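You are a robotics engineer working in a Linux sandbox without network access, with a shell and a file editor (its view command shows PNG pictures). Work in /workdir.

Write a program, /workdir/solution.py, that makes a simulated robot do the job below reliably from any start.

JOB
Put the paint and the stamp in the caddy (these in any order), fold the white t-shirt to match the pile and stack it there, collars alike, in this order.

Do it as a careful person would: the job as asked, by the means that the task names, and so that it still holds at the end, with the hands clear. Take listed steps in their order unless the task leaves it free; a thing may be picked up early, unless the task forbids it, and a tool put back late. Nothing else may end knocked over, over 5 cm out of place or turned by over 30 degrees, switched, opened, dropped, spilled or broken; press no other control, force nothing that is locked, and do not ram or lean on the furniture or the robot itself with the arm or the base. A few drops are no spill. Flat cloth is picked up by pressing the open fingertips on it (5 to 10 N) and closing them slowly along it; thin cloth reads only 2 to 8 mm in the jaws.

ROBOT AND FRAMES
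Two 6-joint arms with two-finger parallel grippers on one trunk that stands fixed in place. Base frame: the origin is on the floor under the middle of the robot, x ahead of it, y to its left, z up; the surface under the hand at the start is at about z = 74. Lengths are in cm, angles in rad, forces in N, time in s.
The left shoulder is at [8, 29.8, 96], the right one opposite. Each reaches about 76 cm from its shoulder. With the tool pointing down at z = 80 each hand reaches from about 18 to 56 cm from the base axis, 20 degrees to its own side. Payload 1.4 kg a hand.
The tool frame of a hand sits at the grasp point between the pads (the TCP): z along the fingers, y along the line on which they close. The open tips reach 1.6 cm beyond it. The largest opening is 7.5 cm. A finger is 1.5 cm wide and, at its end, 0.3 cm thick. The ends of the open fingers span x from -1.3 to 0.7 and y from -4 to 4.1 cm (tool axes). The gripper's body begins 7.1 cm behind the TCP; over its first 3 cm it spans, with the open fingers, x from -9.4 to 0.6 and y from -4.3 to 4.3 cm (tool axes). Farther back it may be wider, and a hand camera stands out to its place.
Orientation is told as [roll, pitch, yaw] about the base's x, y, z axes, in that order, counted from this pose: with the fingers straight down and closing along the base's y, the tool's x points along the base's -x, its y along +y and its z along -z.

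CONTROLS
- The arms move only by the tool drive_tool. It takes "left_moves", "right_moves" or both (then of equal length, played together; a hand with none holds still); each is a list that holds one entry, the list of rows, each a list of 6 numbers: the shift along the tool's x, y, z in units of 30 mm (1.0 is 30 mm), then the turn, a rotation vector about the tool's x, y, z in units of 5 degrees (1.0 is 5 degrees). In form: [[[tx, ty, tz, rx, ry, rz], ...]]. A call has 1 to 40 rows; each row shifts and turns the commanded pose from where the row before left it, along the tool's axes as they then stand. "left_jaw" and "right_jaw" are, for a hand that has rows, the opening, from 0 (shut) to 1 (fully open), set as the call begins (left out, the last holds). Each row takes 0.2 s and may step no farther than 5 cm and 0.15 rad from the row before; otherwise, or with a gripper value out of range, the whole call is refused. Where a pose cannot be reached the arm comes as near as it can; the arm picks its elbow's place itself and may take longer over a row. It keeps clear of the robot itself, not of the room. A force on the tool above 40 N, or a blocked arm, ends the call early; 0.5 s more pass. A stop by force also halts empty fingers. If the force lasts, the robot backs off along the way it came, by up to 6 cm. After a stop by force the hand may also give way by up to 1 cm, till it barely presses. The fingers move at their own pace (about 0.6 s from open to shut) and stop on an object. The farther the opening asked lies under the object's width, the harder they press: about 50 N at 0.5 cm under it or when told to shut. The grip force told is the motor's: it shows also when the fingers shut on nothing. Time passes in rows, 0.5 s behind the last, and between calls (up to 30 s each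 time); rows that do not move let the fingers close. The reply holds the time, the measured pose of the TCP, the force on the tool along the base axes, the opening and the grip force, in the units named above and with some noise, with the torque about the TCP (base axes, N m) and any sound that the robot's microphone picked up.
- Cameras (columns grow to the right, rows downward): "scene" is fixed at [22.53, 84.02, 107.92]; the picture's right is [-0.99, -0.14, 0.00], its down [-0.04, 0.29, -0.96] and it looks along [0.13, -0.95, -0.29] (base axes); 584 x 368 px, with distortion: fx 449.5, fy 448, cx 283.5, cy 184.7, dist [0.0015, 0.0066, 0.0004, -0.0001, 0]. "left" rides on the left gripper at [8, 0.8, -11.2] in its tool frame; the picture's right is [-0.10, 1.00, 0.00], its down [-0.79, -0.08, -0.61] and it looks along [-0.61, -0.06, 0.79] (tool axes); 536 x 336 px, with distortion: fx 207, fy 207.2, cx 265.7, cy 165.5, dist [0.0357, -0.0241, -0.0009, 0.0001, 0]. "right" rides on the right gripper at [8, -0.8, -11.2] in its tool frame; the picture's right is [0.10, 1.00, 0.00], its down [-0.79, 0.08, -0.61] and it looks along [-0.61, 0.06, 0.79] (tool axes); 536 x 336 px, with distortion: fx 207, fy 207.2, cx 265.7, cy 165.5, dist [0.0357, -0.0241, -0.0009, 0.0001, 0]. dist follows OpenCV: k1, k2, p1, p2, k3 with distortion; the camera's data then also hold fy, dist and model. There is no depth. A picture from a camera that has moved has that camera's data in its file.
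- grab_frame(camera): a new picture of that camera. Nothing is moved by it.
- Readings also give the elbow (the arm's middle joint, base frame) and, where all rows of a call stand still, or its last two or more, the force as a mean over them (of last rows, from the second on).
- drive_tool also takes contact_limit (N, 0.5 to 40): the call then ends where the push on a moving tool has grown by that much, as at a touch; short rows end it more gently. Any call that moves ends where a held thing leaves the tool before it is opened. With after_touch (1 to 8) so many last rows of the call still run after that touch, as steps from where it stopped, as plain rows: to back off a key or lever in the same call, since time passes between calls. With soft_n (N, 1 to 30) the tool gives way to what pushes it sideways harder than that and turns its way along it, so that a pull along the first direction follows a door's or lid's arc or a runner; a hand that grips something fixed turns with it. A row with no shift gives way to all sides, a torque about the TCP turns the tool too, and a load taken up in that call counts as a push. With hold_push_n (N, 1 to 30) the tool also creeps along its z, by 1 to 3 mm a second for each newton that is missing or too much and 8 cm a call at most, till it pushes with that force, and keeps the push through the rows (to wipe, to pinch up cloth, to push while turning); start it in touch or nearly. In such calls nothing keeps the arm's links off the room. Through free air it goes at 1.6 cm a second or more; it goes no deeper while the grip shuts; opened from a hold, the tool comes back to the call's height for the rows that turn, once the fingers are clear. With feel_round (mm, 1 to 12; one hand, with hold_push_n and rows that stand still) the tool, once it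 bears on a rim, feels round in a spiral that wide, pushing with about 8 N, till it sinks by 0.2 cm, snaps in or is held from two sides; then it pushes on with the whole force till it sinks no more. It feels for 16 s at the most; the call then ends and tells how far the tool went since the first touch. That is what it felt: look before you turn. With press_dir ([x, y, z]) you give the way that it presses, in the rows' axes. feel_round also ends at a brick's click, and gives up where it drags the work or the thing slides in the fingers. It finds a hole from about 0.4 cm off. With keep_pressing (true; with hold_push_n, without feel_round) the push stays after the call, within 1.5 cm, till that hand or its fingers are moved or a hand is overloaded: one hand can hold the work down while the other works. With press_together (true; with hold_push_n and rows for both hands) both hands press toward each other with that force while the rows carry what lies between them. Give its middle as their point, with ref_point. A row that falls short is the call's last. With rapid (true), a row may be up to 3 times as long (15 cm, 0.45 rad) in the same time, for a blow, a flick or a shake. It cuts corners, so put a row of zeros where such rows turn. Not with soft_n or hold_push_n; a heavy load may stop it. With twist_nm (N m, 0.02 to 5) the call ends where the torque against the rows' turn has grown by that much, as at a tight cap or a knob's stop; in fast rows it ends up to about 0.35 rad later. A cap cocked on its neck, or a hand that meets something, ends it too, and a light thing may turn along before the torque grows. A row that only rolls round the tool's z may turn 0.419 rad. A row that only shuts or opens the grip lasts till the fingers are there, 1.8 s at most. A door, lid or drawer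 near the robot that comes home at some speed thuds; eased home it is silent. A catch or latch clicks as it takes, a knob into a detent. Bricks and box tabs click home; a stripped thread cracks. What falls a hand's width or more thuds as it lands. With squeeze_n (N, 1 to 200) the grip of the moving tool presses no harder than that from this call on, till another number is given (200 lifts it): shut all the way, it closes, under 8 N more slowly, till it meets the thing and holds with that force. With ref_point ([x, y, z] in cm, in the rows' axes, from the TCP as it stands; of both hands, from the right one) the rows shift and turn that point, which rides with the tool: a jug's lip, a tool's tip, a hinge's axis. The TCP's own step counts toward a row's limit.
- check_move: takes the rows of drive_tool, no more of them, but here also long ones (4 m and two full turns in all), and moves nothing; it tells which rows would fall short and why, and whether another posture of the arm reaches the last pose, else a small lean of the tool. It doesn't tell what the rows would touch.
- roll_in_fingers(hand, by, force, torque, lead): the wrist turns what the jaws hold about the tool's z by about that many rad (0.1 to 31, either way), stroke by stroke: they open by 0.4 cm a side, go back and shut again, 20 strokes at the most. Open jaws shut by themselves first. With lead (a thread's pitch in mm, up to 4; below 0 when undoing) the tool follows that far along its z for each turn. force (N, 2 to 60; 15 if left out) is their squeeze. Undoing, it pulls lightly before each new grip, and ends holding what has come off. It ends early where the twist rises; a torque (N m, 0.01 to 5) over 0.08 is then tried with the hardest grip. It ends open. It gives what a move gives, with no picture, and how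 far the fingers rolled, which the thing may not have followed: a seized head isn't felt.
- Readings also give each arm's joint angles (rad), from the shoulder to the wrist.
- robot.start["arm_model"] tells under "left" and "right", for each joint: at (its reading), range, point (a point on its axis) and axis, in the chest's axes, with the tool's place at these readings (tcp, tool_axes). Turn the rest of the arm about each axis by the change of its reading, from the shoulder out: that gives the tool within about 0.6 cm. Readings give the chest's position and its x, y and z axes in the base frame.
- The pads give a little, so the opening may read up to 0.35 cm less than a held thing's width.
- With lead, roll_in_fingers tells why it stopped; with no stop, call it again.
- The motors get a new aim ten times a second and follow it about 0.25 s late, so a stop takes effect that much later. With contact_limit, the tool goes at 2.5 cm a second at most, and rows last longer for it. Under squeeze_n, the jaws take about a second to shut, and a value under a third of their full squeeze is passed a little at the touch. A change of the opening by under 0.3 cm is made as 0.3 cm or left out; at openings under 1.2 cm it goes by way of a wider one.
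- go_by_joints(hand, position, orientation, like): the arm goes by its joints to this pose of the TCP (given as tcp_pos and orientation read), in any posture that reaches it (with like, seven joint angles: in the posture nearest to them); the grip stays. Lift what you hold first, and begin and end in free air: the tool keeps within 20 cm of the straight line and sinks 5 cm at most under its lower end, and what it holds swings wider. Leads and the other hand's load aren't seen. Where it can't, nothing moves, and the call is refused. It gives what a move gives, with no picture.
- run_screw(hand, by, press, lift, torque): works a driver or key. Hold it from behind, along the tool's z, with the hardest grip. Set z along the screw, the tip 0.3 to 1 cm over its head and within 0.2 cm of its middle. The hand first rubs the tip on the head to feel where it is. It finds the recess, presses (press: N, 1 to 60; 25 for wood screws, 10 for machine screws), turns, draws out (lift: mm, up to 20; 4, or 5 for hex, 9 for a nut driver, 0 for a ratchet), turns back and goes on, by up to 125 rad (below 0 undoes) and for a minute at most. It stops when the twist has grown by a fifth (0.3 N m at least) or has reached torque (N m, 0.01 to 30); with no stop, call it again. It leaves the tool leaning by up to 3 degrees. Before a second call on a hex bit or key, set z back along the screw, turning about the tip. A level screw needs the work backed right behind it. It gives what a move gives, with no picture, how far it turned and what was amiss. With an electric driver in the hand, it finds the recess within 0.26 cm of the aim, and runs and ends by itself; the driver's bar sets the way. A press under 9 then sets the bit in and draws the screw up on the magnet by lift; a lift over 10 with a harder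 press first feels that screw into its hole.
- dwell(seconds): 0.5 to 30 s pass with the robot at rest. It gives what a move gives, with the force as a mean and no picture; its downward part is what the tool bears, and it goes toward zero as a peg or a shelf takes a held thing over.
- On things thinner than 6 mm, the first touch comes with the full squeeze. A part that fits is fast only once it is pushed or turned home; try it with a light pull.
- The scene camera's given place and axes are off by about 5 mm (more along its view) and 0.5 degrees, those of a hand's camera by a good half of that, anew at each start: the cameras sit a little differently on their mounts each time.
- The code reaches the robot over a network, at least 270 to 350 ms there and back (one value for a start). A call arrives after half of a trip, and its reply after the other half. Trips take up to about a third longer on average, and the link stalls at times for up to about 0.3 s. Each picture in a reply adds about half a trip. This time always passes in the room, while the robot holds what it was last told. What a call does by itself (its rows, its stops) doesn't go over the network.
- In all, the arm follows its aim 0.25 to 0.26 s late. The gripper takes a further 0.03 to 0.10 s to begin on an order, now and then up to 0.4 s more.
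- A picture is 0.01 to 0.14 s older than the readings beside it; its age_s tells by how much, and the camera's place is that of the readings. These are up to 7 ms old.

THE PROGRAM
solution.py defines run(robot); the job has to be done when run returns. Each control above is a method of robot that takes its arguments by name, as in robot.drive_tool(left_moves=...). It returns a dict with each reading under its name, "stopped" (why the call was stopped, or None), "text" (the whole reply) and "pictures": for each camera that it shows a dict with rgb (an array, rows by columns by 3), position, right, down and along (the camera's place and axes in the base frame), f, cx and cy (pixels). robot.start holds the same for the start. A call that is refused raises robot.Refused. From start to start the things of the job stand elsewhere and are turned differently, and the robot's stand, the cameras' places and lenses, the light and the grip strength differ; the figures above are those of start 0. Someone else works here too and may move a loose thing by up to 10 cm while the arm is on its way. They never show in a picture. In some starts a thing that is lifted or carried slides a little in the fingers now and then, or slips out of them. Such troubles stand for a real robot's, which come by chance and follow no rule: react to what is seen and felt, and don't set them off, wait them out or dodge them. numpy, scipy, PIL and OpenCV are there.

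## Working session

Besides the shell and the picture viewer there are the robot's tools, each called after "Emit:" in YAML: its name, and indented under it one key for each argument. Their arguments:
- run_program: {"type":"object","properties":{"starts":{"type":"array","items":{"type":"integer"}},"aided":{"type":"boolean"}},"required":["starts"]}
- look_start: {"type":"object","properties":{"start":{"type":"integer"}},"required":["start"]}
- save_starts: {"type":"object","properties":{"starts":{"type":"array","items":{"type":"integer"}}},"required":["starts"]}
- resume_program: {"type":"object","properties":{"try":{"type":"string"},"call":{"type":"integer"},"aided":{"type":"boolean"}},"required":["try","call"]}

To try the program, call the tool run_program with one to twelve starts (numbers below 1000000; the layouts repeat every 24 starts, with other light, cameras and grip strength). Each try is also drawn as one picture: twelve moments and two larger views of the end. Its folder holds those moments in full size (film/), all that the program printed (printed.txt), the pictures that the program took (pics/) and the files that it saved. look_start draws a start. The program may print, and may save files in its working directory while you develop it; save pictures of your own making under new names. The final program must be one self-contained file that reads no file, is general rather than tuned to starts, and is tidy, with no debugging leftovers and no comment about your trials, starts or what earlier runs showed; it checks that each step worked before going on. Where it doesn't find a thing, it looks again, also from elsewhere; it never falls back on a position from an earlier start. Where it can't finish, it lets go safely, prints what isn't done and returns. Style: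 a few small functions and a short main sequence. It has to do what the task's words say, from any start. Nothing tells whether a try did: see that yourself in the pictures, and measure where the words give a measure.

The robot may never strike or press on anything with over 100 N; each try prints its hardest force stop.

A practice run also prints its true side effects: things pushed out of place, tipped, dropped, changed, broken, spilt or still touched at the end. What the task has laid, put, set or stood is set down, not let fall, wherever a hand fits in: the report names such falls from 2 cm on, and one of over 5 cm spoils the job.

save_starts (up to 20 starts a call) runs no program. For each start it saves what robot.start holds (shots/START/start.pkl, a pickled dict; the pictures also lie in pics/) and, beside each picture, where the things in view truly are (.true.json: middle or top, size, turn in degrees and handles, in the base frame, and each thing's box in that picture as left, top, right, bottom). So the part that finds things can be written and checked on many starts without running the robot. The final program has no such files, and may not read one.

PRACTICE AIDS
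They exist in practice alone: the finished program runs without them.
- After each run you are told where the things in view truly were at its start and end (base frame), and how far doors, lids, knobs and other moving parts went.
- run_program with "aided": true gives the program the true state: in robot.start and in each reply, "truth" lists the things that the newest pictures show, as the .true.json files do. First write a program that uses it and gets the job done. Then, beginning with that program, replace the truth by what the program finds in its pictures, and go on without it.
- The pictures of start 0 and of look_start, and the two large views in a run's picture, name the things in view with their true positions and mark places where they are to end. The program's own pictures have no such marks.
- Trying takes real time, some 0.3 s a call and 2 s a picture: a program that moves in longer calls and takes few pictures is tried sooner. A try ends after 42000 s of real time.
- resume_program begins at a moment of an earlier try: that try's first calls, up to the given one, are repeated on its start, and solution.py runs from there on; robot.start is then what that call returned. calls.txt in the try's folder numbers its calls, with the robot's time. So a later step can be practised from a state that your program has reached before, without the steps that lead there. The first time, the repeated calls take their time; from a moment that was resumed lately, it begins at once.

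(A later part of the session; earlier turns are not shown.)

View /workdir/dev/v.png

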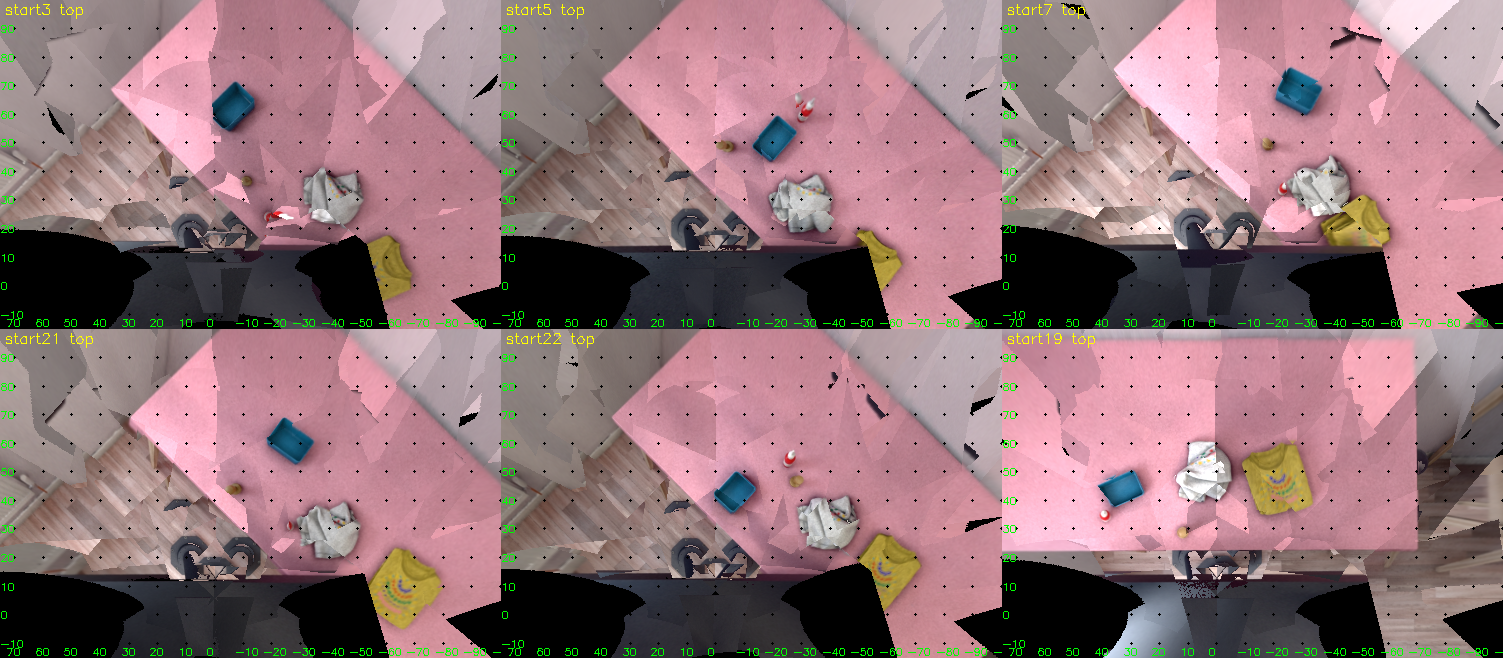

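```bash
cd /workdir/dev; ls -la; cat p1_geom.py p2_vision.py
```

```text
total 28624
drwxr-xr-x 3 agent agent    4096 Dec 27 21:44 .
drwxr-xr-x 8 agent agent    4096 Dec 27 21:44 ..
-rw-r--r-- 1 agent agent 1169912 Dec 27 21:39 M0.pkl
-rw-r--r-- 1 agent agent  804408 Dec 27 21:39 M1.pkl
-rw-r--r-- 1 agent agent  709078 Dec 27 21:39 M17.pkl
-rw-r--r-- 1 agent agent  505878 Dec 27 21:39 M18.pkl
-rw-r--r-- 1 agent agent  542806 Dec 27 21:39 M19.pkl
-rw-r--r-- 1 agent agent  616120 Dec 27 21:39 M4.pkl
-rw-r--r-- 1 agent agent    3072 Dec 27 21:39 P0.pkl
-rw-r--r-- 1 agent agent    3072 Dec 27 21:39 P1.pkl
-rw-r--r-- 1 agent agent    3072 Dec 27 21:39 P17.pkl
-rw-r--r-- 1 agent agent    3072 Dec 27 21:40 P19.pkl
-rw-r--r-- 1 agent agent    3072 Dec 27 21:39 P4.pkl
drwxr-xr-x 2 agent agent    4096 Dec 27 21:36 __pycache__
-rw-r--r-- 1 agent agent    3340 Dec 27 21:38 ba.py
-rw-r--r-- 1 agent agent    2265 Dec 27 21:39 ba2.py
-rw-r--r-- 1 agent agent    2596 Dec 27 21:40 ba3.py
-rw-r--r-- 1 agent agent    3060 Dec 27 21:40 ba4.py
-rw-r--r-- 1 agent agent    1329 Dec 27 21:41 ba5.py
-rwxr-xr-x 1 agent agent     241 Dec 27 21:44 build.sh
-rw-r--r-- 1 agent agent    1572 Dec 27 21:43 col.py
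-rw-r--r-- 1 agent agent   26837 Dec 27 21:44 core.py
-rw-r--r-- 1 agent agent    4172 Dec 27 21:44 devtools.py
-rw-r--r-- 1 agent agent    1351 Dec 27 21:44 e1.py
-rw-r--r-- 1 agent agent    1037 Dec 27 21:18 err.py
-rw-r--r-- 1 agent agent    4870 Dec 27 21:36 lib.py
-rw-r--r-- 1 agent agent 3450326 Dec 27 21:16 m0.png
-rw-r--r-- 1 agent agent 3518890 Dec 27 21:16 m1.png
-rw-r--r-- 1 agent agent 3498143 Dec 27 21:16 m2.png
-rw-r--r-- 1 agent agent 3365968 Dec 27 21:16 m3.png
-rw-r--r-- 1 agent agent 3528743 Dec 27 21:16 m4.png
-rw-r--r-- 1 agent agent 3461594 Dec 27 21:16 m5.png
-rwxr-xr-x 1 agent agent     725 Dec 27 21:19 mm.py
-rw-r--r-- 1 agent agent    1044 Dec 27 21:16 mont.py
-rw-r--r-- 1 agent agent    3956 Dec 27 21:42 p1_geom.py
-rw-r--r-- 1 agent agent   11135 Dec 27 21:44 p2_vision.py
-rw-r--r-- 1 agent agent    6606 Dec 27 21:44 p3_rig.py
-rw-r--r-- 1 agent agent     968 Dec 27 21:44 p4_survey.py
-rw-r--r-- 1 agent agent     564 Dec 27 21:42 plank.py
-rw-r--r-- 1 agent agent     633 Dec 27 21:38 tex.py
-rw-r--r-- 1 agent agent 2670836 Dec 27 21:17 top.png
-rw-r--r-- 1 agent agent    1251 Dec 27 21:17 top.py
-rw-r--r-- 1 agent agent       5 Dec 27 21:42 true_poses.pkl
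-rw-r--r-- 1 agent agent 1262039 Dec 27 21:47 v.png
"""Put the paint and the stamp in the caddy, then fold the white t-shirt and stack it on the pile.

Lengths are in cm.  "World" poses lie in a frame that is calibrated on the grain of the table;
"read" poses are those that the robot reports and is steered by.
"""
import cv2
import numpy as np
from scipy import ndimage
from scipy.optimize import least_squares, minimize
from scipy.spatial import cKDTree
from scipy.spatial.transform import Rotation

HANDS = ("left", "right")
TABLE = 74.0
UP = np.array([0.0, 0.0, 1.0])


class Failed(Exception):
    """A step that could not be done."""


# ---------------------------------------------------------------- geometry and the arms

BASE = {"left": np.array([6.0, 30.0, 96.0]), "right": np.array([6.0, -30.0, 96.0])}
UPPER, FORE, WRIST, KINK = 26.4, 25.22, 7.39, 0.2403
TOOL = np.array([4.39, 0.0, 16.65])
DOWN = np.diag([-1.0, 1.0, -1.0])
TIP = 1.6


def other(hand):
    return HANDS[hand == "left"]


def unit(v):
    return np.asarray(v, float) / (np.linalg.norm(v) + 1e-12)


def way(angle):
    return np.array([np.cos(angle), np.sin(angle)])


def heading(v):
    return float(np.arctan2(v[1], v[0]))


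def perp(v):
    return np.array([-v[1], v[0]])


def wrap(angle):
    return (angle + np.pi) % (2 * np.pi) - np.pi


def at(xy, height):
    return np.array([xy[0], xy[1], TABLE + height])


def turn(vector):
    return Rotation.from_rotvec(vector).as_matrix()


def azimuth(hand, p):
    return heading(np.asarray(p)[:2] - BASE[hand][:2])


def attitude(yaw, tilt=0.0, toward=None):
    """Tool axes: fingers down and turned by yaw, their tips swung by tilt toward a heading."""
    axis = -perp(way(yaw if toward is None else toward))
    return turn(np.r_[axis, 0] * tilt) @ turn(UP * yaw) @ DOWN


def joints(hand, p, R):
    """The joint angles of a pose, and how far inside their ranges they lie."""
    w = p - R @ TOOL - BASE[hand]
    swing = heading(w)
    M = turn(-UP * swing) @ R
    side, pitch = np.arcsin(np.clip(M[1, 2], -1, 1)), np.arctan2(M[0, 2], -M[2, 2])
    r, h = np.hypot(w[0], w[1]) - 2 - WRIST * np.sin(pitch), w[2] + WRIST * np.cos(pitch)
    span = np.hypot(r, h)
    bend = np.arccos(np.clip((span ** 2 - UPPER ** 2 - FORE ** 2) / (2 * UPPER * FORE), -1, 1))
    lift = np.arctan2(r, h) - np.arctan2(FORE * np.sin(bend), UPPER + FORE * np.cos(bend))
    nod = np.pi - pitch - lift - bend - KINK
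    roll = heading(np.array([-np.cos(pitch), 0, -np.sin(pitch)]) @ M)
    room = min((UPPER + FORE - span) / 12, lift + 1.536, 2.059 - lift, 2.6 - bend,
               1.536 - abs(nod), 1.536 - abs(side), 2.059 - abs(roll))
    return np.array([swing, lift, bend, nod, side, roll]), room


def chain(hand, q):
    """Shoulder, elbow, wrist, hand and TCP of an arm, and the tool's axes."""
    swing, lift, bend, nod, side, roll = q
    pitch = np.pi - nod - lift - bend - KINK
    steps = [(2, np.pi / 2), (UPPER, lift), (FORE, lift + bend), (WRIST, np.pi - pitch)]
    Z = turn(UP * swing)
    points = BASE[hand] + np.cumsum([[n * np.sin(a), 0, n * np.cos(a)] for n, a in steps], 0) @ Z.T
    R = Z @ Rotation.from_euler("YXZ", [-pitch, side, roll]).as_matrix() @ DOWN
    return np.vstack([points, points[-1] + R @ TOOL]), R


# Expected sizes of an arm's errors: joint offsets, sag, shift of its base, camera mount.
ERROR_SIZE = np.array([.015, .01, .01, .06, .06, .06] + [.015, .015, .015, .01] + [2.5, 2.5, 1.]
                      + [.005] * 3 + [.25] * 3)


def corrected(hand, pose, error, q=None):
    """Where a read pose truly lies, given the arm's errors."""
    q = joints(hand, *pose)[0] if q is None else q
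    fore, pitch = np.sin(q[1] + q[2]), np.sin(q[1] + q[2] + q[3] + KINK)
    sag = error[6:10] * [np.sin(q[1]) + 0.6 * fore, fore, pitch, np.sin(q[5])]
    (read, read_axes), (true, true_axes) = chain(hand, q), chain(hand, q + error[:6] + np.r_[0, sag, 0])
    return pose[0] + true[-1] - read[-1] + error[10:13], true_axes @ read_axes.T @ pose[1]


# ---------------------------------------------------------------- pictures

class View:
    """A picture of a hand camera, with the readings of both arms when it was taken."""

    def __init__(self, rig, hand, picture):
        self.rig, self.hand, self.lens = rig, hand, picture
        self.read = {h: rig.read(h) for h in HANDS}
        self.opening = rig.opening(hand)
        axes = np.column_stack([picture[k] for k in ("right", "down", "along")])
        p, R = self.read[hand]
        self.mount = R.T @ (picture["position"] - p), R.T @ axes
        self.q = joints(hand, p, R)[0]
        rgb = np.asarray(picture["rgb"], np.float32) + 4
        self.shade = np.log(rgb.mean(2))
        self.rgb = cv2.GaussianBlur(rgb, (0, 0), 0.8)
        self.clear = self.unhidden()

    def camera(self, error=None):
        error = self.rig.error[self.hand] if error is None else error
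        p, R = corrected(self.hand, self.read[self.hand], error, self.q)
        return p + R @ (self.mount[0] + error[16:]), R @ turn(error[13:16]) @ self.mount[1]

    def pixels(self, points, camera=None):
        """Columns and rows at which points appear; far outside the picture if they don't."""
        p, R = camera or self.camera()
        c = (points - p) @ R
        x, y = (c[..., i] / np.maximum(c[..., 2], 1e-3) for i in (0, 1))
        k1, k2, p1, p2, k3 = self.lens["dist"]
        r2 = np.minimum(x * x + y * y, 3.0)
        bulge = 1 + r2 * (k1 + r2 * (k2 + r2 * k3))
        u = self.lens["f"] * (x * bulge + 2 * p1 * x * y + p2 * (r2 + 2 * x * x)) + self.lens["cx"]
        v = self.lens["fy"] * (y * bulge + 2 * p2 * x * y + p1 * (r2 + 2 * y * y)) + self.lens["cy"]
        return [np.clip(np.where(c[..., 2] > 0.5, w, -999), -999, 1999).astype(np.float32) for w in (u, v)]

    def unhidden(self):
        """The pixels that show neither this hand's gripper nor either arm."""
        clear = np.ones(self.shade.shape, np.uint8)
        half = self.opening / 2
        solids = [[(x, s * (half + y), z) for x, y, z in
                   [(1, -.3, 2), (-1.6, -.3, 2), (1, .7, 2), (-1.6, .7, 2), (1.2, -.3, -7.5), (1.2, 3.6, -6.4),
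                    (-9.6, -.3, -6.4), (-9.6, 3.6, -6.4)]] for s in (-1, 1)]
        solids.append([(x, y, z) for x in (1.2, -9.6) for y in (-5.4, 5.4) for z in (-6.6, -14)])
        for solid in solids:
            outline = np.column_stack(self.pixels(np.array(solid), self.mount))
            cv2.fillConvexPoly(clear, cv2.convexHull(outline.astype(np.int32)), 0)
        camera = self.camera()
        for hand in HANDS:
            links, R = chain(hand, joints(hand, *self.read[hand])[0])
            links = np.vstack([BASE[hand] - 10 * UP, links[:-1], links[-1] - R @ [3, 0, 4]])
            links = links[:3] if hand == self.hand else links
            for ball in np.linspace(links[:-1], links[1:], 8).reshape(-1, 3):
                depth = (ball - camera[0]) @ camera[1][:, 2]
                if depth > 7:
                    u, v = self.pixels(ball, camera)
                    stretch = np.linalg.norm(ball - camera[0]) / depth
                    cv2.circle(clear, (int(u), int(v)), int(6.5 * self.lens["f"] * min(stretch, 2) / depth), 0, -1)
        return cv2.erode(clear, np.ones((7, 7), np.uint8), borderValue=0)

    def hues(self):
        """Log red/green, log blue/green and log brightness, the first two counted from the table's."""
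        red, green, blue = np.log(self.rgb).transpose(2, 0, 1)
        cast = self.rig.cast[self.hand]
        return np.dstack([red - green - cast[0], blue - green - cast[1], np.log(self.rgb.max(2))])

    def sample(self, image, points, camera=None):
        return cv2.remap(image.astype(np.float32), *self.pixels(points, camera), cv2.INTER_LINEAR)


def bare(hues):
    red, blue, light = np.moveaxis(hues, -1, 0)
    return (red > -0.13) & (red < 0.3) & (abs(blue - 0.33 * red) < 0.075) & (light > 4.0)


def white(hues):
    red, blue, light = np.moveaxis(hues, -1, 0)
    return (red < -0.17) & (red > -0.55) & (abs(blue + 0.09) < 0.12) & (light > 4.1)


def yellow(hues):
    red, blue, light = np.moveaxis(hues, -1, 0)
    return (blue < -0.55) & (red < -0.1) & (light > 3.6)


def teal(hues):
    red, blue, light = np.moveaxis(hues, -1, 0)
    return (red < -0.75) & (blue > -0.1) & (light > 3.4)


def scarlet(hues):
    red, blue, light = np.moveaxis(hues, -1, 0)
    return (red > 0.55) & (blue < 0.25) & (light > 4.2)


def wooden(hues):
    red, blue, light = np.moveaxis(hues, -1, 0)
    return (blue < -0.42) & (red > -0.16) & (red < 0.4) & (light > 3.9)


def colour_cast(views):
    """The table's hue in a camera: the reddest of the commonest hues."""
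    hues = np.vstack([v.hues()[v.clear > 0] for v in views])
    hues = hues[hues[:, 2] > 4.2]
    edges = np.arange(-0.8, 1.2, 0.02)
    count = ndimage.gaussian_filter(np.histogram2d(hues[:, 0], hues[:, 1], (edges, edges))[0], 1)
    peaks = np.argwhere((count == ndimage.maximum_filter(count, 7)) & (count > 0.15 * count.max()))
    return edges[peaks[np.argmax(peaks.sum(1))]] + 0.01


class Grid:
    """A raster on the table: rows run along x, columns along y."""

    def __init__(self, low, high, cell):
        self.low, self.cell = np.asarray(low, float), cell
        axes = [np.arange(a, b, cell) for a, b in zip(low, high)]
        self.xy = np.stack(np.meshgrid(*axes, indexing="ij"), -1)

    def points(self, height=0.0):
        return np.dstack([self.xy, np.full(self.xy.shape[:2], TABLE + height)])

    def place(self, index):
        return self.low + np.asarray(index) * self.cell

    def value(self, image, xy):
        index = np.moveaxis((np.asarray(xy, float) - self.low) / self.cell, -1, 0)
        flat = ndimage.map_coordinates(image.astype(np.float32), index.reshape(2, -1), order=1)
        return flat.reshape(index.shape[1:])

    def disc(self, radius):
        size = 2 * int(round(radius / self.cell)) + 1
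        return cv2.getStructuringElement(cv2.MORPH_ELLIPSE, (size, size))

    def opened(self, mask, radius):
        return cv2.morphologyEx(mask.astype(np.uint8), cv2.MORPH_OPEN, self.disc(radius)) > 0

    def closed(self, mask, radius):
        return cv2.morphologyEx(mask.astype(np.uint8), cv2.MORPH_CLOSE, self.disc(radius)) > 0

    def distance(self, mask):
        """Distance to the outline of a mask: negative inside it."""
        return (ndimage.distance_transform_edt(~mask) - ndimage.distance_transform_edt(mask)) * self.cell


def largest(mask):
    labels, count = ndimage.label(mask)
    return labels == 1 + np.argmax(np.bincount(labels.ravel())[1:]) if count else mask


def from_above(views, grid, height):
    """The hues on a level plane, each from the view that shows it best, and where there is one."""
    points = grid.points(height)
    best, hues = np.zeros(points.shape[:2], np.float32), np.zeros(points.shape, np.float32)
    for view in views:
        camera = view.camera()
        ray = points - camera[0]
        worth = (view.sample(view.clear, points, camera) > 0.99) * ray[..., 2] ** 2 / (ray ** 2).sum(-1) ** 1.5
        seen = view.sample(view.hues(), points, camera)
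        better = (worth > best) & (seen[..., 2] > 3.4)
        hues[better], best[better] = seen[better], worth[better]
    return hues, best > 0


# ---------------------------------------------------------------- calibration on the table's grain

def grain(view, grid):
    """The table's fine grain as a view shows it from above, and where it does."""
    points, camera = grid.points(), view.camera()
    usable = cv2.erode((bare(view.hues()) & (view.clear > 0)).astype(np.uint8), np.ones((5, 5), np.uint8))
    steep = np.linalg.norm(points - camera[0], axis=-1) < 2.2 * (camera[0][2] - TABLE)
    mask = ((view.sample(usable, points, camera) > 0.99) & steep).astype(np.float32)

    def mean(image, sigma):
        return cv2.GaussianBlur(image * mask, (0, 0), sigma) / (cv2.GaussianBlur(mask, (0, 0), sigma) + 1e-3)

    shade = view.sample(view.shade, points, camera)
    fine = cv2.GaussianBlur((shade - mean(shade, 3)) * mask, (0, 0), 0.7)
    return fine / (np.sqrt(mean(fine ** 2, 6)) + 1e-3) * mask, cv2.blur(mask, (25, 25))


def matches(first, second, search):
    """Raster places of patches of grain in one view, and where they lie in another."""
    (a, a_cover), (b, b_cover), half = first, second, 12
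    found = []
    for i, j in np.argwhere((a_cover[::16, ::16] > 0.95) & (b_cover[::16, ::16] > 0.7)) * 16:
        reach = half + search
        if min(i, j, a.shape[0] - 1 - i, a.shape[1] - 1 - j) < reach:
            continue
        fit = cv2.matchTemplate(b[i - reach:i + reach + 1, j - reach:j + reach + 1],
                                a[i - half:i + half + 1, j - half:j + half + 1], cv2.TM_CCORR)
        r, c = np.unravel_index(np.argmax(fit), fit.shape)
        if 0 < min(r, c) and max(r, c) < 2 * search and fit[r, c] > 0.3 * (2 * half + 1) ** 2:
            peak = [(up - down) / (2 * (2 * fit[r, c] - up - down))
                    for down, up in (fit[[r - 1, r + 1], c], fit[r, [c - 1, c + 1]])]
            found.append([i, j, i + r - search + peak[0], j + c - search + peak[1]])
    found = np.array(found).reshape(-1, 4)
    if len(found) < 9:
        return found[:0]
    agreed = cv2.findHomography(found[:, :2], found[:, 2:], cv2.RANSAC, 1.2)[1].ravel() > 0
    return found[agreed] if agreed.sum() >= 9 else found[:0]


def calibrate(rig, views, search):
    """Fit the errors of both arms so that all views agree on the grain; return what is left over."""
    grid = Grid((-5, -90), (95, 70), 0.25)
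    grains, cameras = [grain(v, grid) for v in views], [v.camera() for v in views]
    pairs, rays = [], []
    for i in range(len(views)):
        for j in range(i):
            found = matches(grains[i], grains[j], int(search / grid.cell))
            for match in found[::max(1, len(found) // 12)]:
                pairs.append((i, j))
                rays.append([(at(grid.place(index), 0) - cameras[k][0]) @ cameras[k][1]
                             for k, index in ((i, match[:2]), (j, match[2:]))])
    pairs, rays = np.array(pairs).reshape(-1, 2), np.array(rays)
    sides = np.array([HANDS.index(v.hand) for v in views])
    if len(pairs) < 100 or np.count_nonzero(sides[pairs[:, 0]] != sides[pairs[:, 1]]) < 20:
        return np.inf

    def misfit(x):
        errors = dict(zip(HANDS, x.reshape(2, -1) * ERROR_SIZE))
        p, R = map(np.array, zip(*[v.camera(errors[v.hand]) for v in views]))
        d = np.einsum("nkij,nkj->nki", R[pairs], rays)
        spots = p[pairs][..., :2] + d[..., :2] * ((TABLE - p[pairs][..., 2]) / d[..., 2])[..., None]
        rest = [corrected(h, (BASE[h] + [35, 0, -12], DOWN), errors[h])[0] - BASE[h] - [35, 0, -12] for h in HANDS]
        return np.r_[(spots[:, 0] - spots[:, 1]).ravel() / 0.5, x, np.ravel(rest) / 0.5]

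    x = np.concatenate([rig.error[h] / ERROR_SIZE for h in HANDS])
    fit = least_squares(misfit, x, loss="soft_l1", max_nfev=15)
    rig.error = dict(zip(HANDS, fit.x.reshape(2, -1) * ERROR_SIZE))
    return 0.5 * np.median(np.linalg.norm(fit.fun[:2 * len(pairs)].reshape(-1, 2), axis=1))
```

```bash
cd /workdir/dev; cat p3_rig.py p4_survey.py devtools.py build.sh e1.py mm.py
```

```text
# ---------------------------------------------------------------- moving

class Rig:
    """The robot, steered by world poses: pairs of a TCP and the tool's axes."""

    def __init__(self, robot):
        self.robot, self.now = robot, robot.start
        self.error = {h: np.zeros(len(ERROR_SIZE)) for h in HANDS}
        self.cast = {h: np.zeros(2) for h in HANDS}
        self.aim = {h: self.read(h) for h in HANDS}

    def read(self, hand):
        R = Rotation.from_euler("xyz", self.now[hand + "_orientation"]).as_matrix() @ DOWN
        return np.array(self.now[hand + "_tcp_pos"], float), R

    def pose(self, hand):
        return corrected(hand, self.read(hand), self.error[hand])

    def opening(self, hand):
        return self.now[hand + "_opening"]

    def as_read(self, hand, pose):
        p, R = pose
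        for _ in range(3):
            q, Q = corrected(hand, (p, R), self.error[hand])
            p, R = p + pose[0] - q, pose[1] @ Q.T @ R
        return p, R

    def room(self, hand, pose):
        """Above zero where the arm can take a pose, clear of the shelf that it stands on."""
        p, R = self.as_read(hand, pose)
        gaps = []
        for part, size in (([0, 0, 0], 4.5), ([8, 0, -11.2], 3.5), ([-8, 0, -8], 5.5), ([-4.4, 0, -12], 6.5)):
            x, y, z = p + R @ part
            gaps.append(np.linalg.norm(np.maximum([x - 16, abs(y) - 43.5, z - 86], 0)) - size)
        return min(joints(hand, p, R)[1], min(gaps) / 10)

    def look(self, hand):
        return View(self, hand, self.robot.grab_frame(camera=hand)["pictures"][hand])

    def drive(self, paths, jaws=None, pressing=False, **options):
        """Play lists of read poses, one row for each; tell whether they ran to their end."""
        count = max(map(len, paths.values()))
        options.update({h + "_jaw": float(np.clip(width / 7.5, 0, 1)) for h, width in (jaws or {}).items()})
        for first in range(0, count, 40):
            for hand, path in paths.items():
                rows = []
                for k in range(first, min(first + 40, count)):
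                    (p, R), (q, Q) = self.aim[hand], path[min(k, len(path) - 1)]
                    spin = Rotation.from_matrix(R.T @ Q).as_rotvec(degrees=True)
                    rows.append(np.r_[R.T @ (q - p) / 3, spin / 5].tolist())
                    self.aim[hand] = q, Q
                options[hand + "_moves"] = [rows]
            self.now = self.robot.drive_tool(**options)
            whole = not self.now["stopped"] and "out of reach" not in self.now["text"]
            for hand in paths:
                if not whole or "hold_push_n" in options:
                    self.aim[hand] = self.read(hand)
                elif not pressing:
                    self.aim[hand] = between(self.aim[hand], self.read(hand), 0.4)
            if not whole:
                return False
        return True

    def move(self, goals, step=3.0, swing=0.12, hold=0, **options):
        """Take hands in step through their lists of world poses, along straight lines."""
        legs = {h: [self.aim[h]] + [self.as_read(h, pose) for pose in poses] for h, poses in goals.items()}
        paths = {h: [] for h in goals}
        for k in range(min(map(len, legs.values())) - 1):
            rows = max(rows_for(leg[k], leg[k + 1], step, swing) for leg in legs.values())
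            for hand, leg in legs.items():
                paths[hand] += [between(leg[k], leg[k + 1], (i + 1) / rows) for i in range(rows)]
        return self.drive({h: path + path[-1:] * hold for h, path in paths.items()}, **options)

    def travel(self, goals, height=13.0, **options):
        """Take empty hands to world poses by their joints, over whatever stands on the table."""
        paths = {}
        for hand, goal in goals.items():
            stops = [self.aim[hand], self.as_read(hand, goal)]
            for end, where in ((stops[0], 1), (stops[-1], -1)):
                if end[0][2] < TABLE + height and np.linalg.norm((stops[0][0] - stops[-1][0])[:2]) > 3:
                    stops.insert(where, raised(hand, end, TABLE + height))
            paths[hand] = sum((by_joints(hand, a, b) for a, b in zip(stops, stops[1:])), [])
        return self.drive(paths, **options)

    def settle(self, goals, within=0.25):
        """Make up for what friction holds the hands back by."""
        for _ in range(2):
            off = {h: [goal] for h, goal in goals.items() if np.linalg.norm(self.pose(h)[0] - goal[0]) > within}
            if not off:
                return
            self.aim.update({h: self.read(h) for h in off})
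            self.move(off)

    def grip(self, jaws, rows=3, **options):
        return self.drive({h: [self.aim[h]] * rows for h in jaws}, jaws, pressing=True, **options)


def between(a, b, share):
    spin = Rotation.from_matrix(a[1].T @ b[1]).as_rotvec()
    return a[0] + share * (b[0] - a[0]), a[1] @ turn(share * spin)


def rows_for(a, b, step, swing):
    angle = Rotation.from_matrix(a[1].T @ b[1]).magnitude()
    return max(1, int(np.ceil(max(np.linalg.norm(b[0] - a[0]) / step, angle / swing))))


def raised(hand, pose, z):
    """A pose straight above another, leaning outward as far as the arm needs for it."""
    p = np.array([*pose[0][:2], z])
    axis = np.r_[-perp(way(azimuth(hand, p))), 0]
    poses = [(p, turn(axis * lean) @ pose[1]) for lean in np.arange(0, 0.9, 0.05)]
    return next((pose for pose in poses if joints(hand, *pose)[1] > 0.03), poses[-1])


def by_joints(hand, a, b):
    """Rows from one pose to another along which the joints turn evenly."""
    qa, qb = joints(hand, *a)[0], joints(hand, *b)[0]
    if rows_for(a, b, 20, 0.5) == 1:
        rows = rows_for(a, b, 4, 0.14)
        return [between(a, b, (i + 1) / rows) for i in range(rows)]
    for rows in range(rows_for(a, b, 4.5, 0.14), 200):
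        path = [a] + [(p[-1], R) for p, R in (chain(hand, q) for q in np.linspace(qa, qb, rows + 1)[1:-1])] + [b]
        path = [(np.array([*p[:2], max(p[2], min(a[0][2], b[0][2]))]), R) for p, R in path]
        if all(rows_for(s, t, 4.8, 0.145) == 1 for s, t in zip(path, path[1:])):
            return path[1:]
    raise Failed("no way for the arm")


def outlook(hand, swing, radius, height, yaw=0.0, tilt=0.0):
    """A pose given round an arm's base, in degrees that count toward the robot's middle."""
    swing, yaw = np.radians([swing, swing + yaw]) * (1 if hand == "right" else -1)
    return at(BASE[hand][:2] + radius * way(swing), height), attitude(yaw, np.radians(tilt), swing)


def parked(hand):
    return outlook(hand, -10 if hand == "left" else -35, 24, 26)


# ---------------------------------------------------------------- the first look round

TOUR = [(-10, 30, 27, 0, 0), (5, 44, 19, -55, 3), (20, 57, 17, 0, 30), (30, 45, 15, 65, 5),
        (35, 30, 27, 0, 0), (52, 50, 15, -30, 12), (55, 36, 25, -65, 0), (45, 33, 16, 20, -15)]
WIDE_TOUR = [(-30, 43, 20, 50, 2), (-45, 30, 27, 0, 0), (-80, 34, 25, 0, 0)]


def survey(rig):
    """Look the table over with both hands and calibrate the arms on these pictures."""
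    views = []
    rig.travel({h: parked(h) for h in HANDS}, jaws={h: 7.5 for h in HANDS})
    for hand in HANDS:
        for stop in TOUR[::-1] + WIDE_TOUR if hand == "right" else TOUR:
            rig.travel({hand: outlook(hand, *stop)})
            views.append(rig.look(hand))
        rig.travel({hand: parked(hand)})
        rig.cast[hand] = colour_cast([v for v in views if v.hand == hand])
    for search in (5.5, 2.5):
        left_over = calibrate(rig, views, search)
    return views, left_over


# ---- development only
import time as _time, pickle as _pickle, builtins as _b, os as _os
np.set_printoptions(precision=2, suppress=True, linewidth=200)
def log(*a):
    with open('log.txt','a') as f: _b.print(*a,file=f)
class Spy:
    def __init__(s,robot):
        s._r=robot; s.start=robot.start; s.Refused=robot.Refused; s.n=0; s.t0=_time.time(); s.truth=robot.start.get('truth'); s.rig=None; s.tag=''
    def __getattr__(s,name):
        def f(**kw):
            r=getattr(s._r,name)(**kw); s.n+=1
            if r.get('truth'): s.truth=r['truth']
            if 'left_tcp_pos' in r:
                hs=[h for h in HANDS if h+'_moves' in kw] or HANDS
                extra=[l[:170] for l in r['text'].split('\n') if not l.startswith(('left_','right_','t:','chest','left joints','right joints'))]
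                def P(h):
                    R=Rotation.from_euler('xyz',r[h+'_orientation']).as_matrix()@DOWN
                    return corrected(h,(np.array(r[h+'_tcp_pos']),R),s.rig.error[h])[0] if s.rig else 0
                import inspect
                who='/'.join(fr.function for fr in inspect.stack(0)[1:7][::-1] if fr.function not in('drive','run','<module>','f'))
                log(f"#{s.n} t={r['t']} w={_time.time()-s.t0:.0f} {who[-40:]}",*[f"| {h[0]} {P(h)} F{r[h+'_force']} o{r[h+'_opening']} g{r[h+'_gripper_force']}" for h in hs],*extra)
            return r
        return f
    def shirt(s):
        for t in s.truth or []:
            if t['name'].startswith('white'): return t
def _strip(o):
    import copy
    return o
def save(name,obj):
    class P(_pickle.Pickler):
        def persistent_id(s,o):
            return 'robot' if isinstance(o,Spy) else None
        def reducer_override(s,o):
            if type(o).__module__==Rig.__module__ and not isinstance(o,type) and hasattr(o,'__dict__') and not callable(o):
                d=dict(o.__dict__)
                if isinstance(o,View):
                    for k in('shade','rgb','clear'): d.pop(k)
                if isinstance(o,Rig): d['now']={k:v for k,v in d['now'].items() if k!='pictures'}
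                return (dict,(),None,None,iter(list(d.items())+[('__cls__',type(o).__name__)]))
            return NotImplemented
    with open(name+'.pkl','wb') as f: P(f).dump(obj)
def load(path,robot=None):
    class U(_pickle.Unpickler):
        def persistent_load(s,pid): return robot
    memo={}; views=[]
    def fix(o):
        if id(o) in memo: return memo[id(o)]
        if isinstance(o,dict) and '__cls__' in o:
            c=globals()[o['__cls__']]; n=c.__new__(c); memo[id(o)]=n
            n.__dict__.update({k:fix(v) for k,v in o.items() if k!='__cls__'})
            if c is View: views.append(n)
            return n
        if isinstance(o,dict): return {k:fix(v) for k,v in o.items()}
        if isinstance(o,(list,tuple)): return type(o)(fix(v) for v in o)
        return o
    raw=U(open(path,'rb')).load(); out=fix(raw)
    for v in views:
        rgb=np.asarray(v.lens['rgb'],np.float32)+4; v.shade=np.log(rgb.mean(2)); v.rgb=cv2.GaussianBlur(rgb,(0,0),0.8); v.clear=v.unhidden()
    return out
def show(hues,seen=None):
    """hue raster -> BGR picture with x up, y left"""
    r,b,l=np.moveaxis(hues,-1,0); c=np.stack([b+0.1,0*r,r+0.36],-1); c=np.exp(c-c.max(-1,keepdims=True)+l[...,None])
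    im=np.clip(c*1.15,0,255).astype('u1')
    if seen is not None: im[~seen]=0
    return np.ascontiguousarray(im[::-1,::-1])
def topx(grid,xy):
    i,j=(np.asarray(xy)[:2]-grid.low)/grid.cell; H,W=grid.xy.shape[:2]
    return int(round(W-1-j)),int(round(H-1-i))
def gridlines(im,grid,step=10):
    hi=grid.xy[-1,-1]
    for x in np.arange(np.ceil(grid.low[0]/step)*step,hi[0],step):
        for y in np.arange(np.ceil(grid.low[1]/step)*step,hi[1],step):
            cv2.circle(im,topx(grid,(x,y)),1,(0,0,0),-1)
        cv2.putText(im,f'{x:.0f}',(0,topx(grid,(x,0))[1]+4),0,.35,(0,255,0))
    for y in np.arange(np.ceil(grid.low[1]/step)*step,hi[1],step): cv2.putText(im,f'{y:.0f}',(topx(grid,(0,y))[0]-8,im.shape[0]-3),0,.35,(0,255,0))
    return im
def snap(rig,cam,name):
    cv2.imwrite(name+'.png',rig.robot.grab_frame(camera=cam)['pictures'][cam]['rgb'][:,:,::-1])
#!/bin/bash
# build.sh exp.py : core + dev tools + experiment -> solution.py ; core.py for offline use
cd /workdir/dev; cat p[0-9]*.py devtools.py > core.py; cat core.py ${1:-/dev/null} > ../solution.py; python3 -m py_compile ../solution.py

def run(robot):
    robot=Spy(robot); rig=Rig(robot); robot.rig=rig
    t=_time.process_time()
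    views,left=survey(rig); log('left over',left,'cpu',_time.process_time()-t)
    for h in HANDS: log(h,rig.error[h]/ERROR_SIZE)
    save('survey',(rig,views))
    grid=Grid((-15,-100),(100,75),0.35)
    hues,seen=from_above(views,grid,0)
    cv2.imwrite('top.png',gridlines(show(hues,seen),grid))
    free=grid.distance(~bare(hues))
    for h in HANDS:
        d=np.linalg.norm(grid.xy-BASE[h][:2],axis=-1)
        for r in (36,48,58):
            ok=(free>9)&(grid.xy[...,0]>30)&(abs(d-r)<1.5)&(abs(grid.xy[...,1]-BASE[h][1]*0.3)<40)
            if not ok.any(): continue
            xy=grid.xy[ok][np.argmax(free[ok])]; yaw=azimuth(h,xy)
            tilt=next(t for t in np.arange(0,0.8,0.05) if min(rig.room(h,(at(xy,z),attitude(yaw,t))) for z in(0,4))>0.05)
            R=attitude(yaw,tilt); z0=TIP*np.cos(tilt)+0.5*np.sin(tilt)
            rig.travel({h:(at(xy,z0+2),R)}); rig.settle({h:(at(xy,z0+2),R)})
            log('touch',h,xy,tilt,'z0',z0)
            for dz in(0.6,0,-0.4,-0.8,-1.2,-1.6):
                rig.move({h:[(at(xy,z0+dz),R)]},pressing=True,hold=2)
                log('   cmd',dz,'got',rig.pose(h)[0]-at(xy,z0),rig.now[h+'_mean force'])
                if rig.now[h+'_mean force'][2]>20: break
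        rig.travel({h:parked(h)})
#!/usr/bin/env python3
"""montage: mm.py out cols scale files..."""
import sys,cv2,numpy as np,os
out,cols,sc=sys.argv[1],int(sys.argv[2]),float(sys.argv[3])
ims=[]
for f in sys.argv[4:]:
    im=cv2.imread(f); im=cv2.resize(im,None,fx=sc,fy=sc,interpolation=cv2.INTER_CUBIC if sc>1 else cv2.INTER_AREA)
    cv2.putText(im,os.path.basename(f)[:-4] if len(set(map(os.path.dirname,sys.argv[4:])))==1 else f.split('/')[1][4:]+' '+os.path.basename(f)[:-4],(4,14),0,0.5,(0,255,255),1); ims.append(im)
H=max(i.shape[0] for i in ims);W=max(i.shape[1] for i in ims)
R=-(-len(ims)//cols);M=np.zeros((R*H,cols*W,3),np.uint8)
for k,i in enumerate(ims): M[k//cols*H:k//cols*H+i.shape[0],k%cols*W:k%cols*W+i.shape[1]]=i
cv2.imwrite(out,M)
```

```bash
cd /workdir; ls runs; ls runs/006_start0 runs/006_start12; cat shots/0/pics/000_scene.true.json 2>/dev/null | head -150; ls shots/0 shots/0/pics
```

```text
002_start1
004_start0
005_start0
006_start0
006_start12
006_start18
006_start20
007_start0
007_start1
007_start17
007_start18
007_start19
007_start4
008_start0
008_start19
008_start21
008_start22
008_start3
008_start5
008_start7
runs/006_start0:
calls.txt
film
film.png
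g0.pkl
g0.png
g1.pkl
g1.png
g2.pkl
g2.png
g3.pkl
g3.png
g4.pkl
g4.png
g5.pkl
g5.png
h0.pkl
h0.png
h1.pkl
h1.png
h2.pkl
h2.png
h3.pkl
h3.png
h4.pkl
h4.png
h5.pkl
h5.png
h6.pkl
h6.png
pics
printed.txt
solution.py

runs/006_start12:
calls.txt
film
film.png
g0.pkl
g0.png
g1.pkl
g1.png
g2.pkl
g2.png
g3.pkl
g3.png
g4.pkl
g4.png
g5.pkl
g5.png
h0.pkl
h0.png
h1.pkl
h1.png
h2.pkl
h2.png
h3.pkl
h3.png
h4.pkl
h4.png
h5.pkl
h5.png
h6.pkl
h6.png
pics
printed.txt
solution.py
{"time_s": 0.0, "things": [{"name": "paint", "centre": [44.8, 23.9, 78.7], "size": [3.0, 3.0, 9.4], "yaw": 163.0, "tilt": 0, "foot_top_z": [74.0, 83.4], "box": [187, 219, 208, 273]}, {"name": "caddy", "top": [38.0, 33.5, 74.4], "size": [7.6, 12.0], "yaw": -90.0}, {"name": "stamp", "centre": [54.6, 10.1, 77.1], "size": [3.8, 3.8, 6.2], "yaw": -127.0, "tilt": 0, "foot_top_z": [74.0, 80.2], "box": [161, 205, 182, 241]}, {"name": "white t-shirt", "centre": [32.8, -11.3, 76.2], "corners": [[21.8, -9.5, 75.5], [30.2, -20.5, 75.7], [43.9, -11.6, 75.0], [31.2, 1.4, 74.5]], "top_z": 80.5, "own_corners": [[27.3, -12.0, 74.3], [33.4, -10.9, 74.2], [34.0, -18.2, 74.1], [32.2, 1.0, 74.2]], "lies_open": 0.22, "neck": [38.3, -9.4, 74.2], "box": [250, 171, 348, 224]}, {"name": "caddy", "centre": [38.0, 33.5, 75.7], "size": [8.5, 13.0, 3.5], "yaw": -90.0, "tilt": 0, "foot_top_z": [74.0, 77.5], "box": [167, 272, 277, 334]}, {"name": "folded yellow t-shirt", "centre": [44.7, -33.7, 77.1], "size": [18.9, 22.9, 2.1], "yaw": -68.0, "tilt": 0, "foot_top_z": [76.1, 78.2], "box": [223, 153, 309, 178]}, {"name": "folded yellow t-shirt", "centre": [45.6, -32.9, 75.0], "size": [18.9, 22.9, 2.1], "yaw": -71.0, "tilt": 0, "foot_top_z": [73.8, 76.2], "box": [221, 167, 281, 186]}]}shots/0:
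pics
start.pkl

shots/0/pics:
000_left.json
000_left.png
000_left.true.json
000_right.json
000_right.png
000_right.true.json
000_scene.json
000_scene.png
000_scene.true.json
```

View /workdir/start0/pics/000_scene.png

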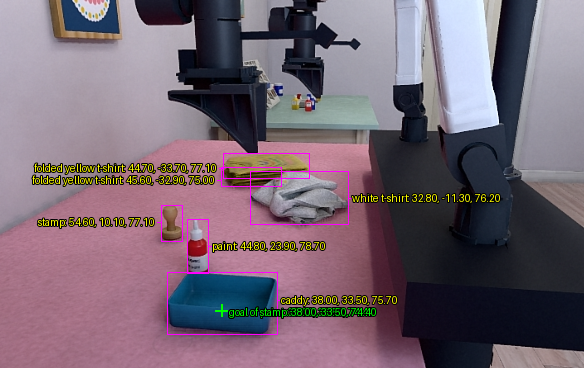

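```bash
cd /workdir; dev/mm.py dev/v.png 3 1.0 runs/006_start0/h[0-6].png runs/006_start12/h[0-1].png
```

```text
(no output)
```

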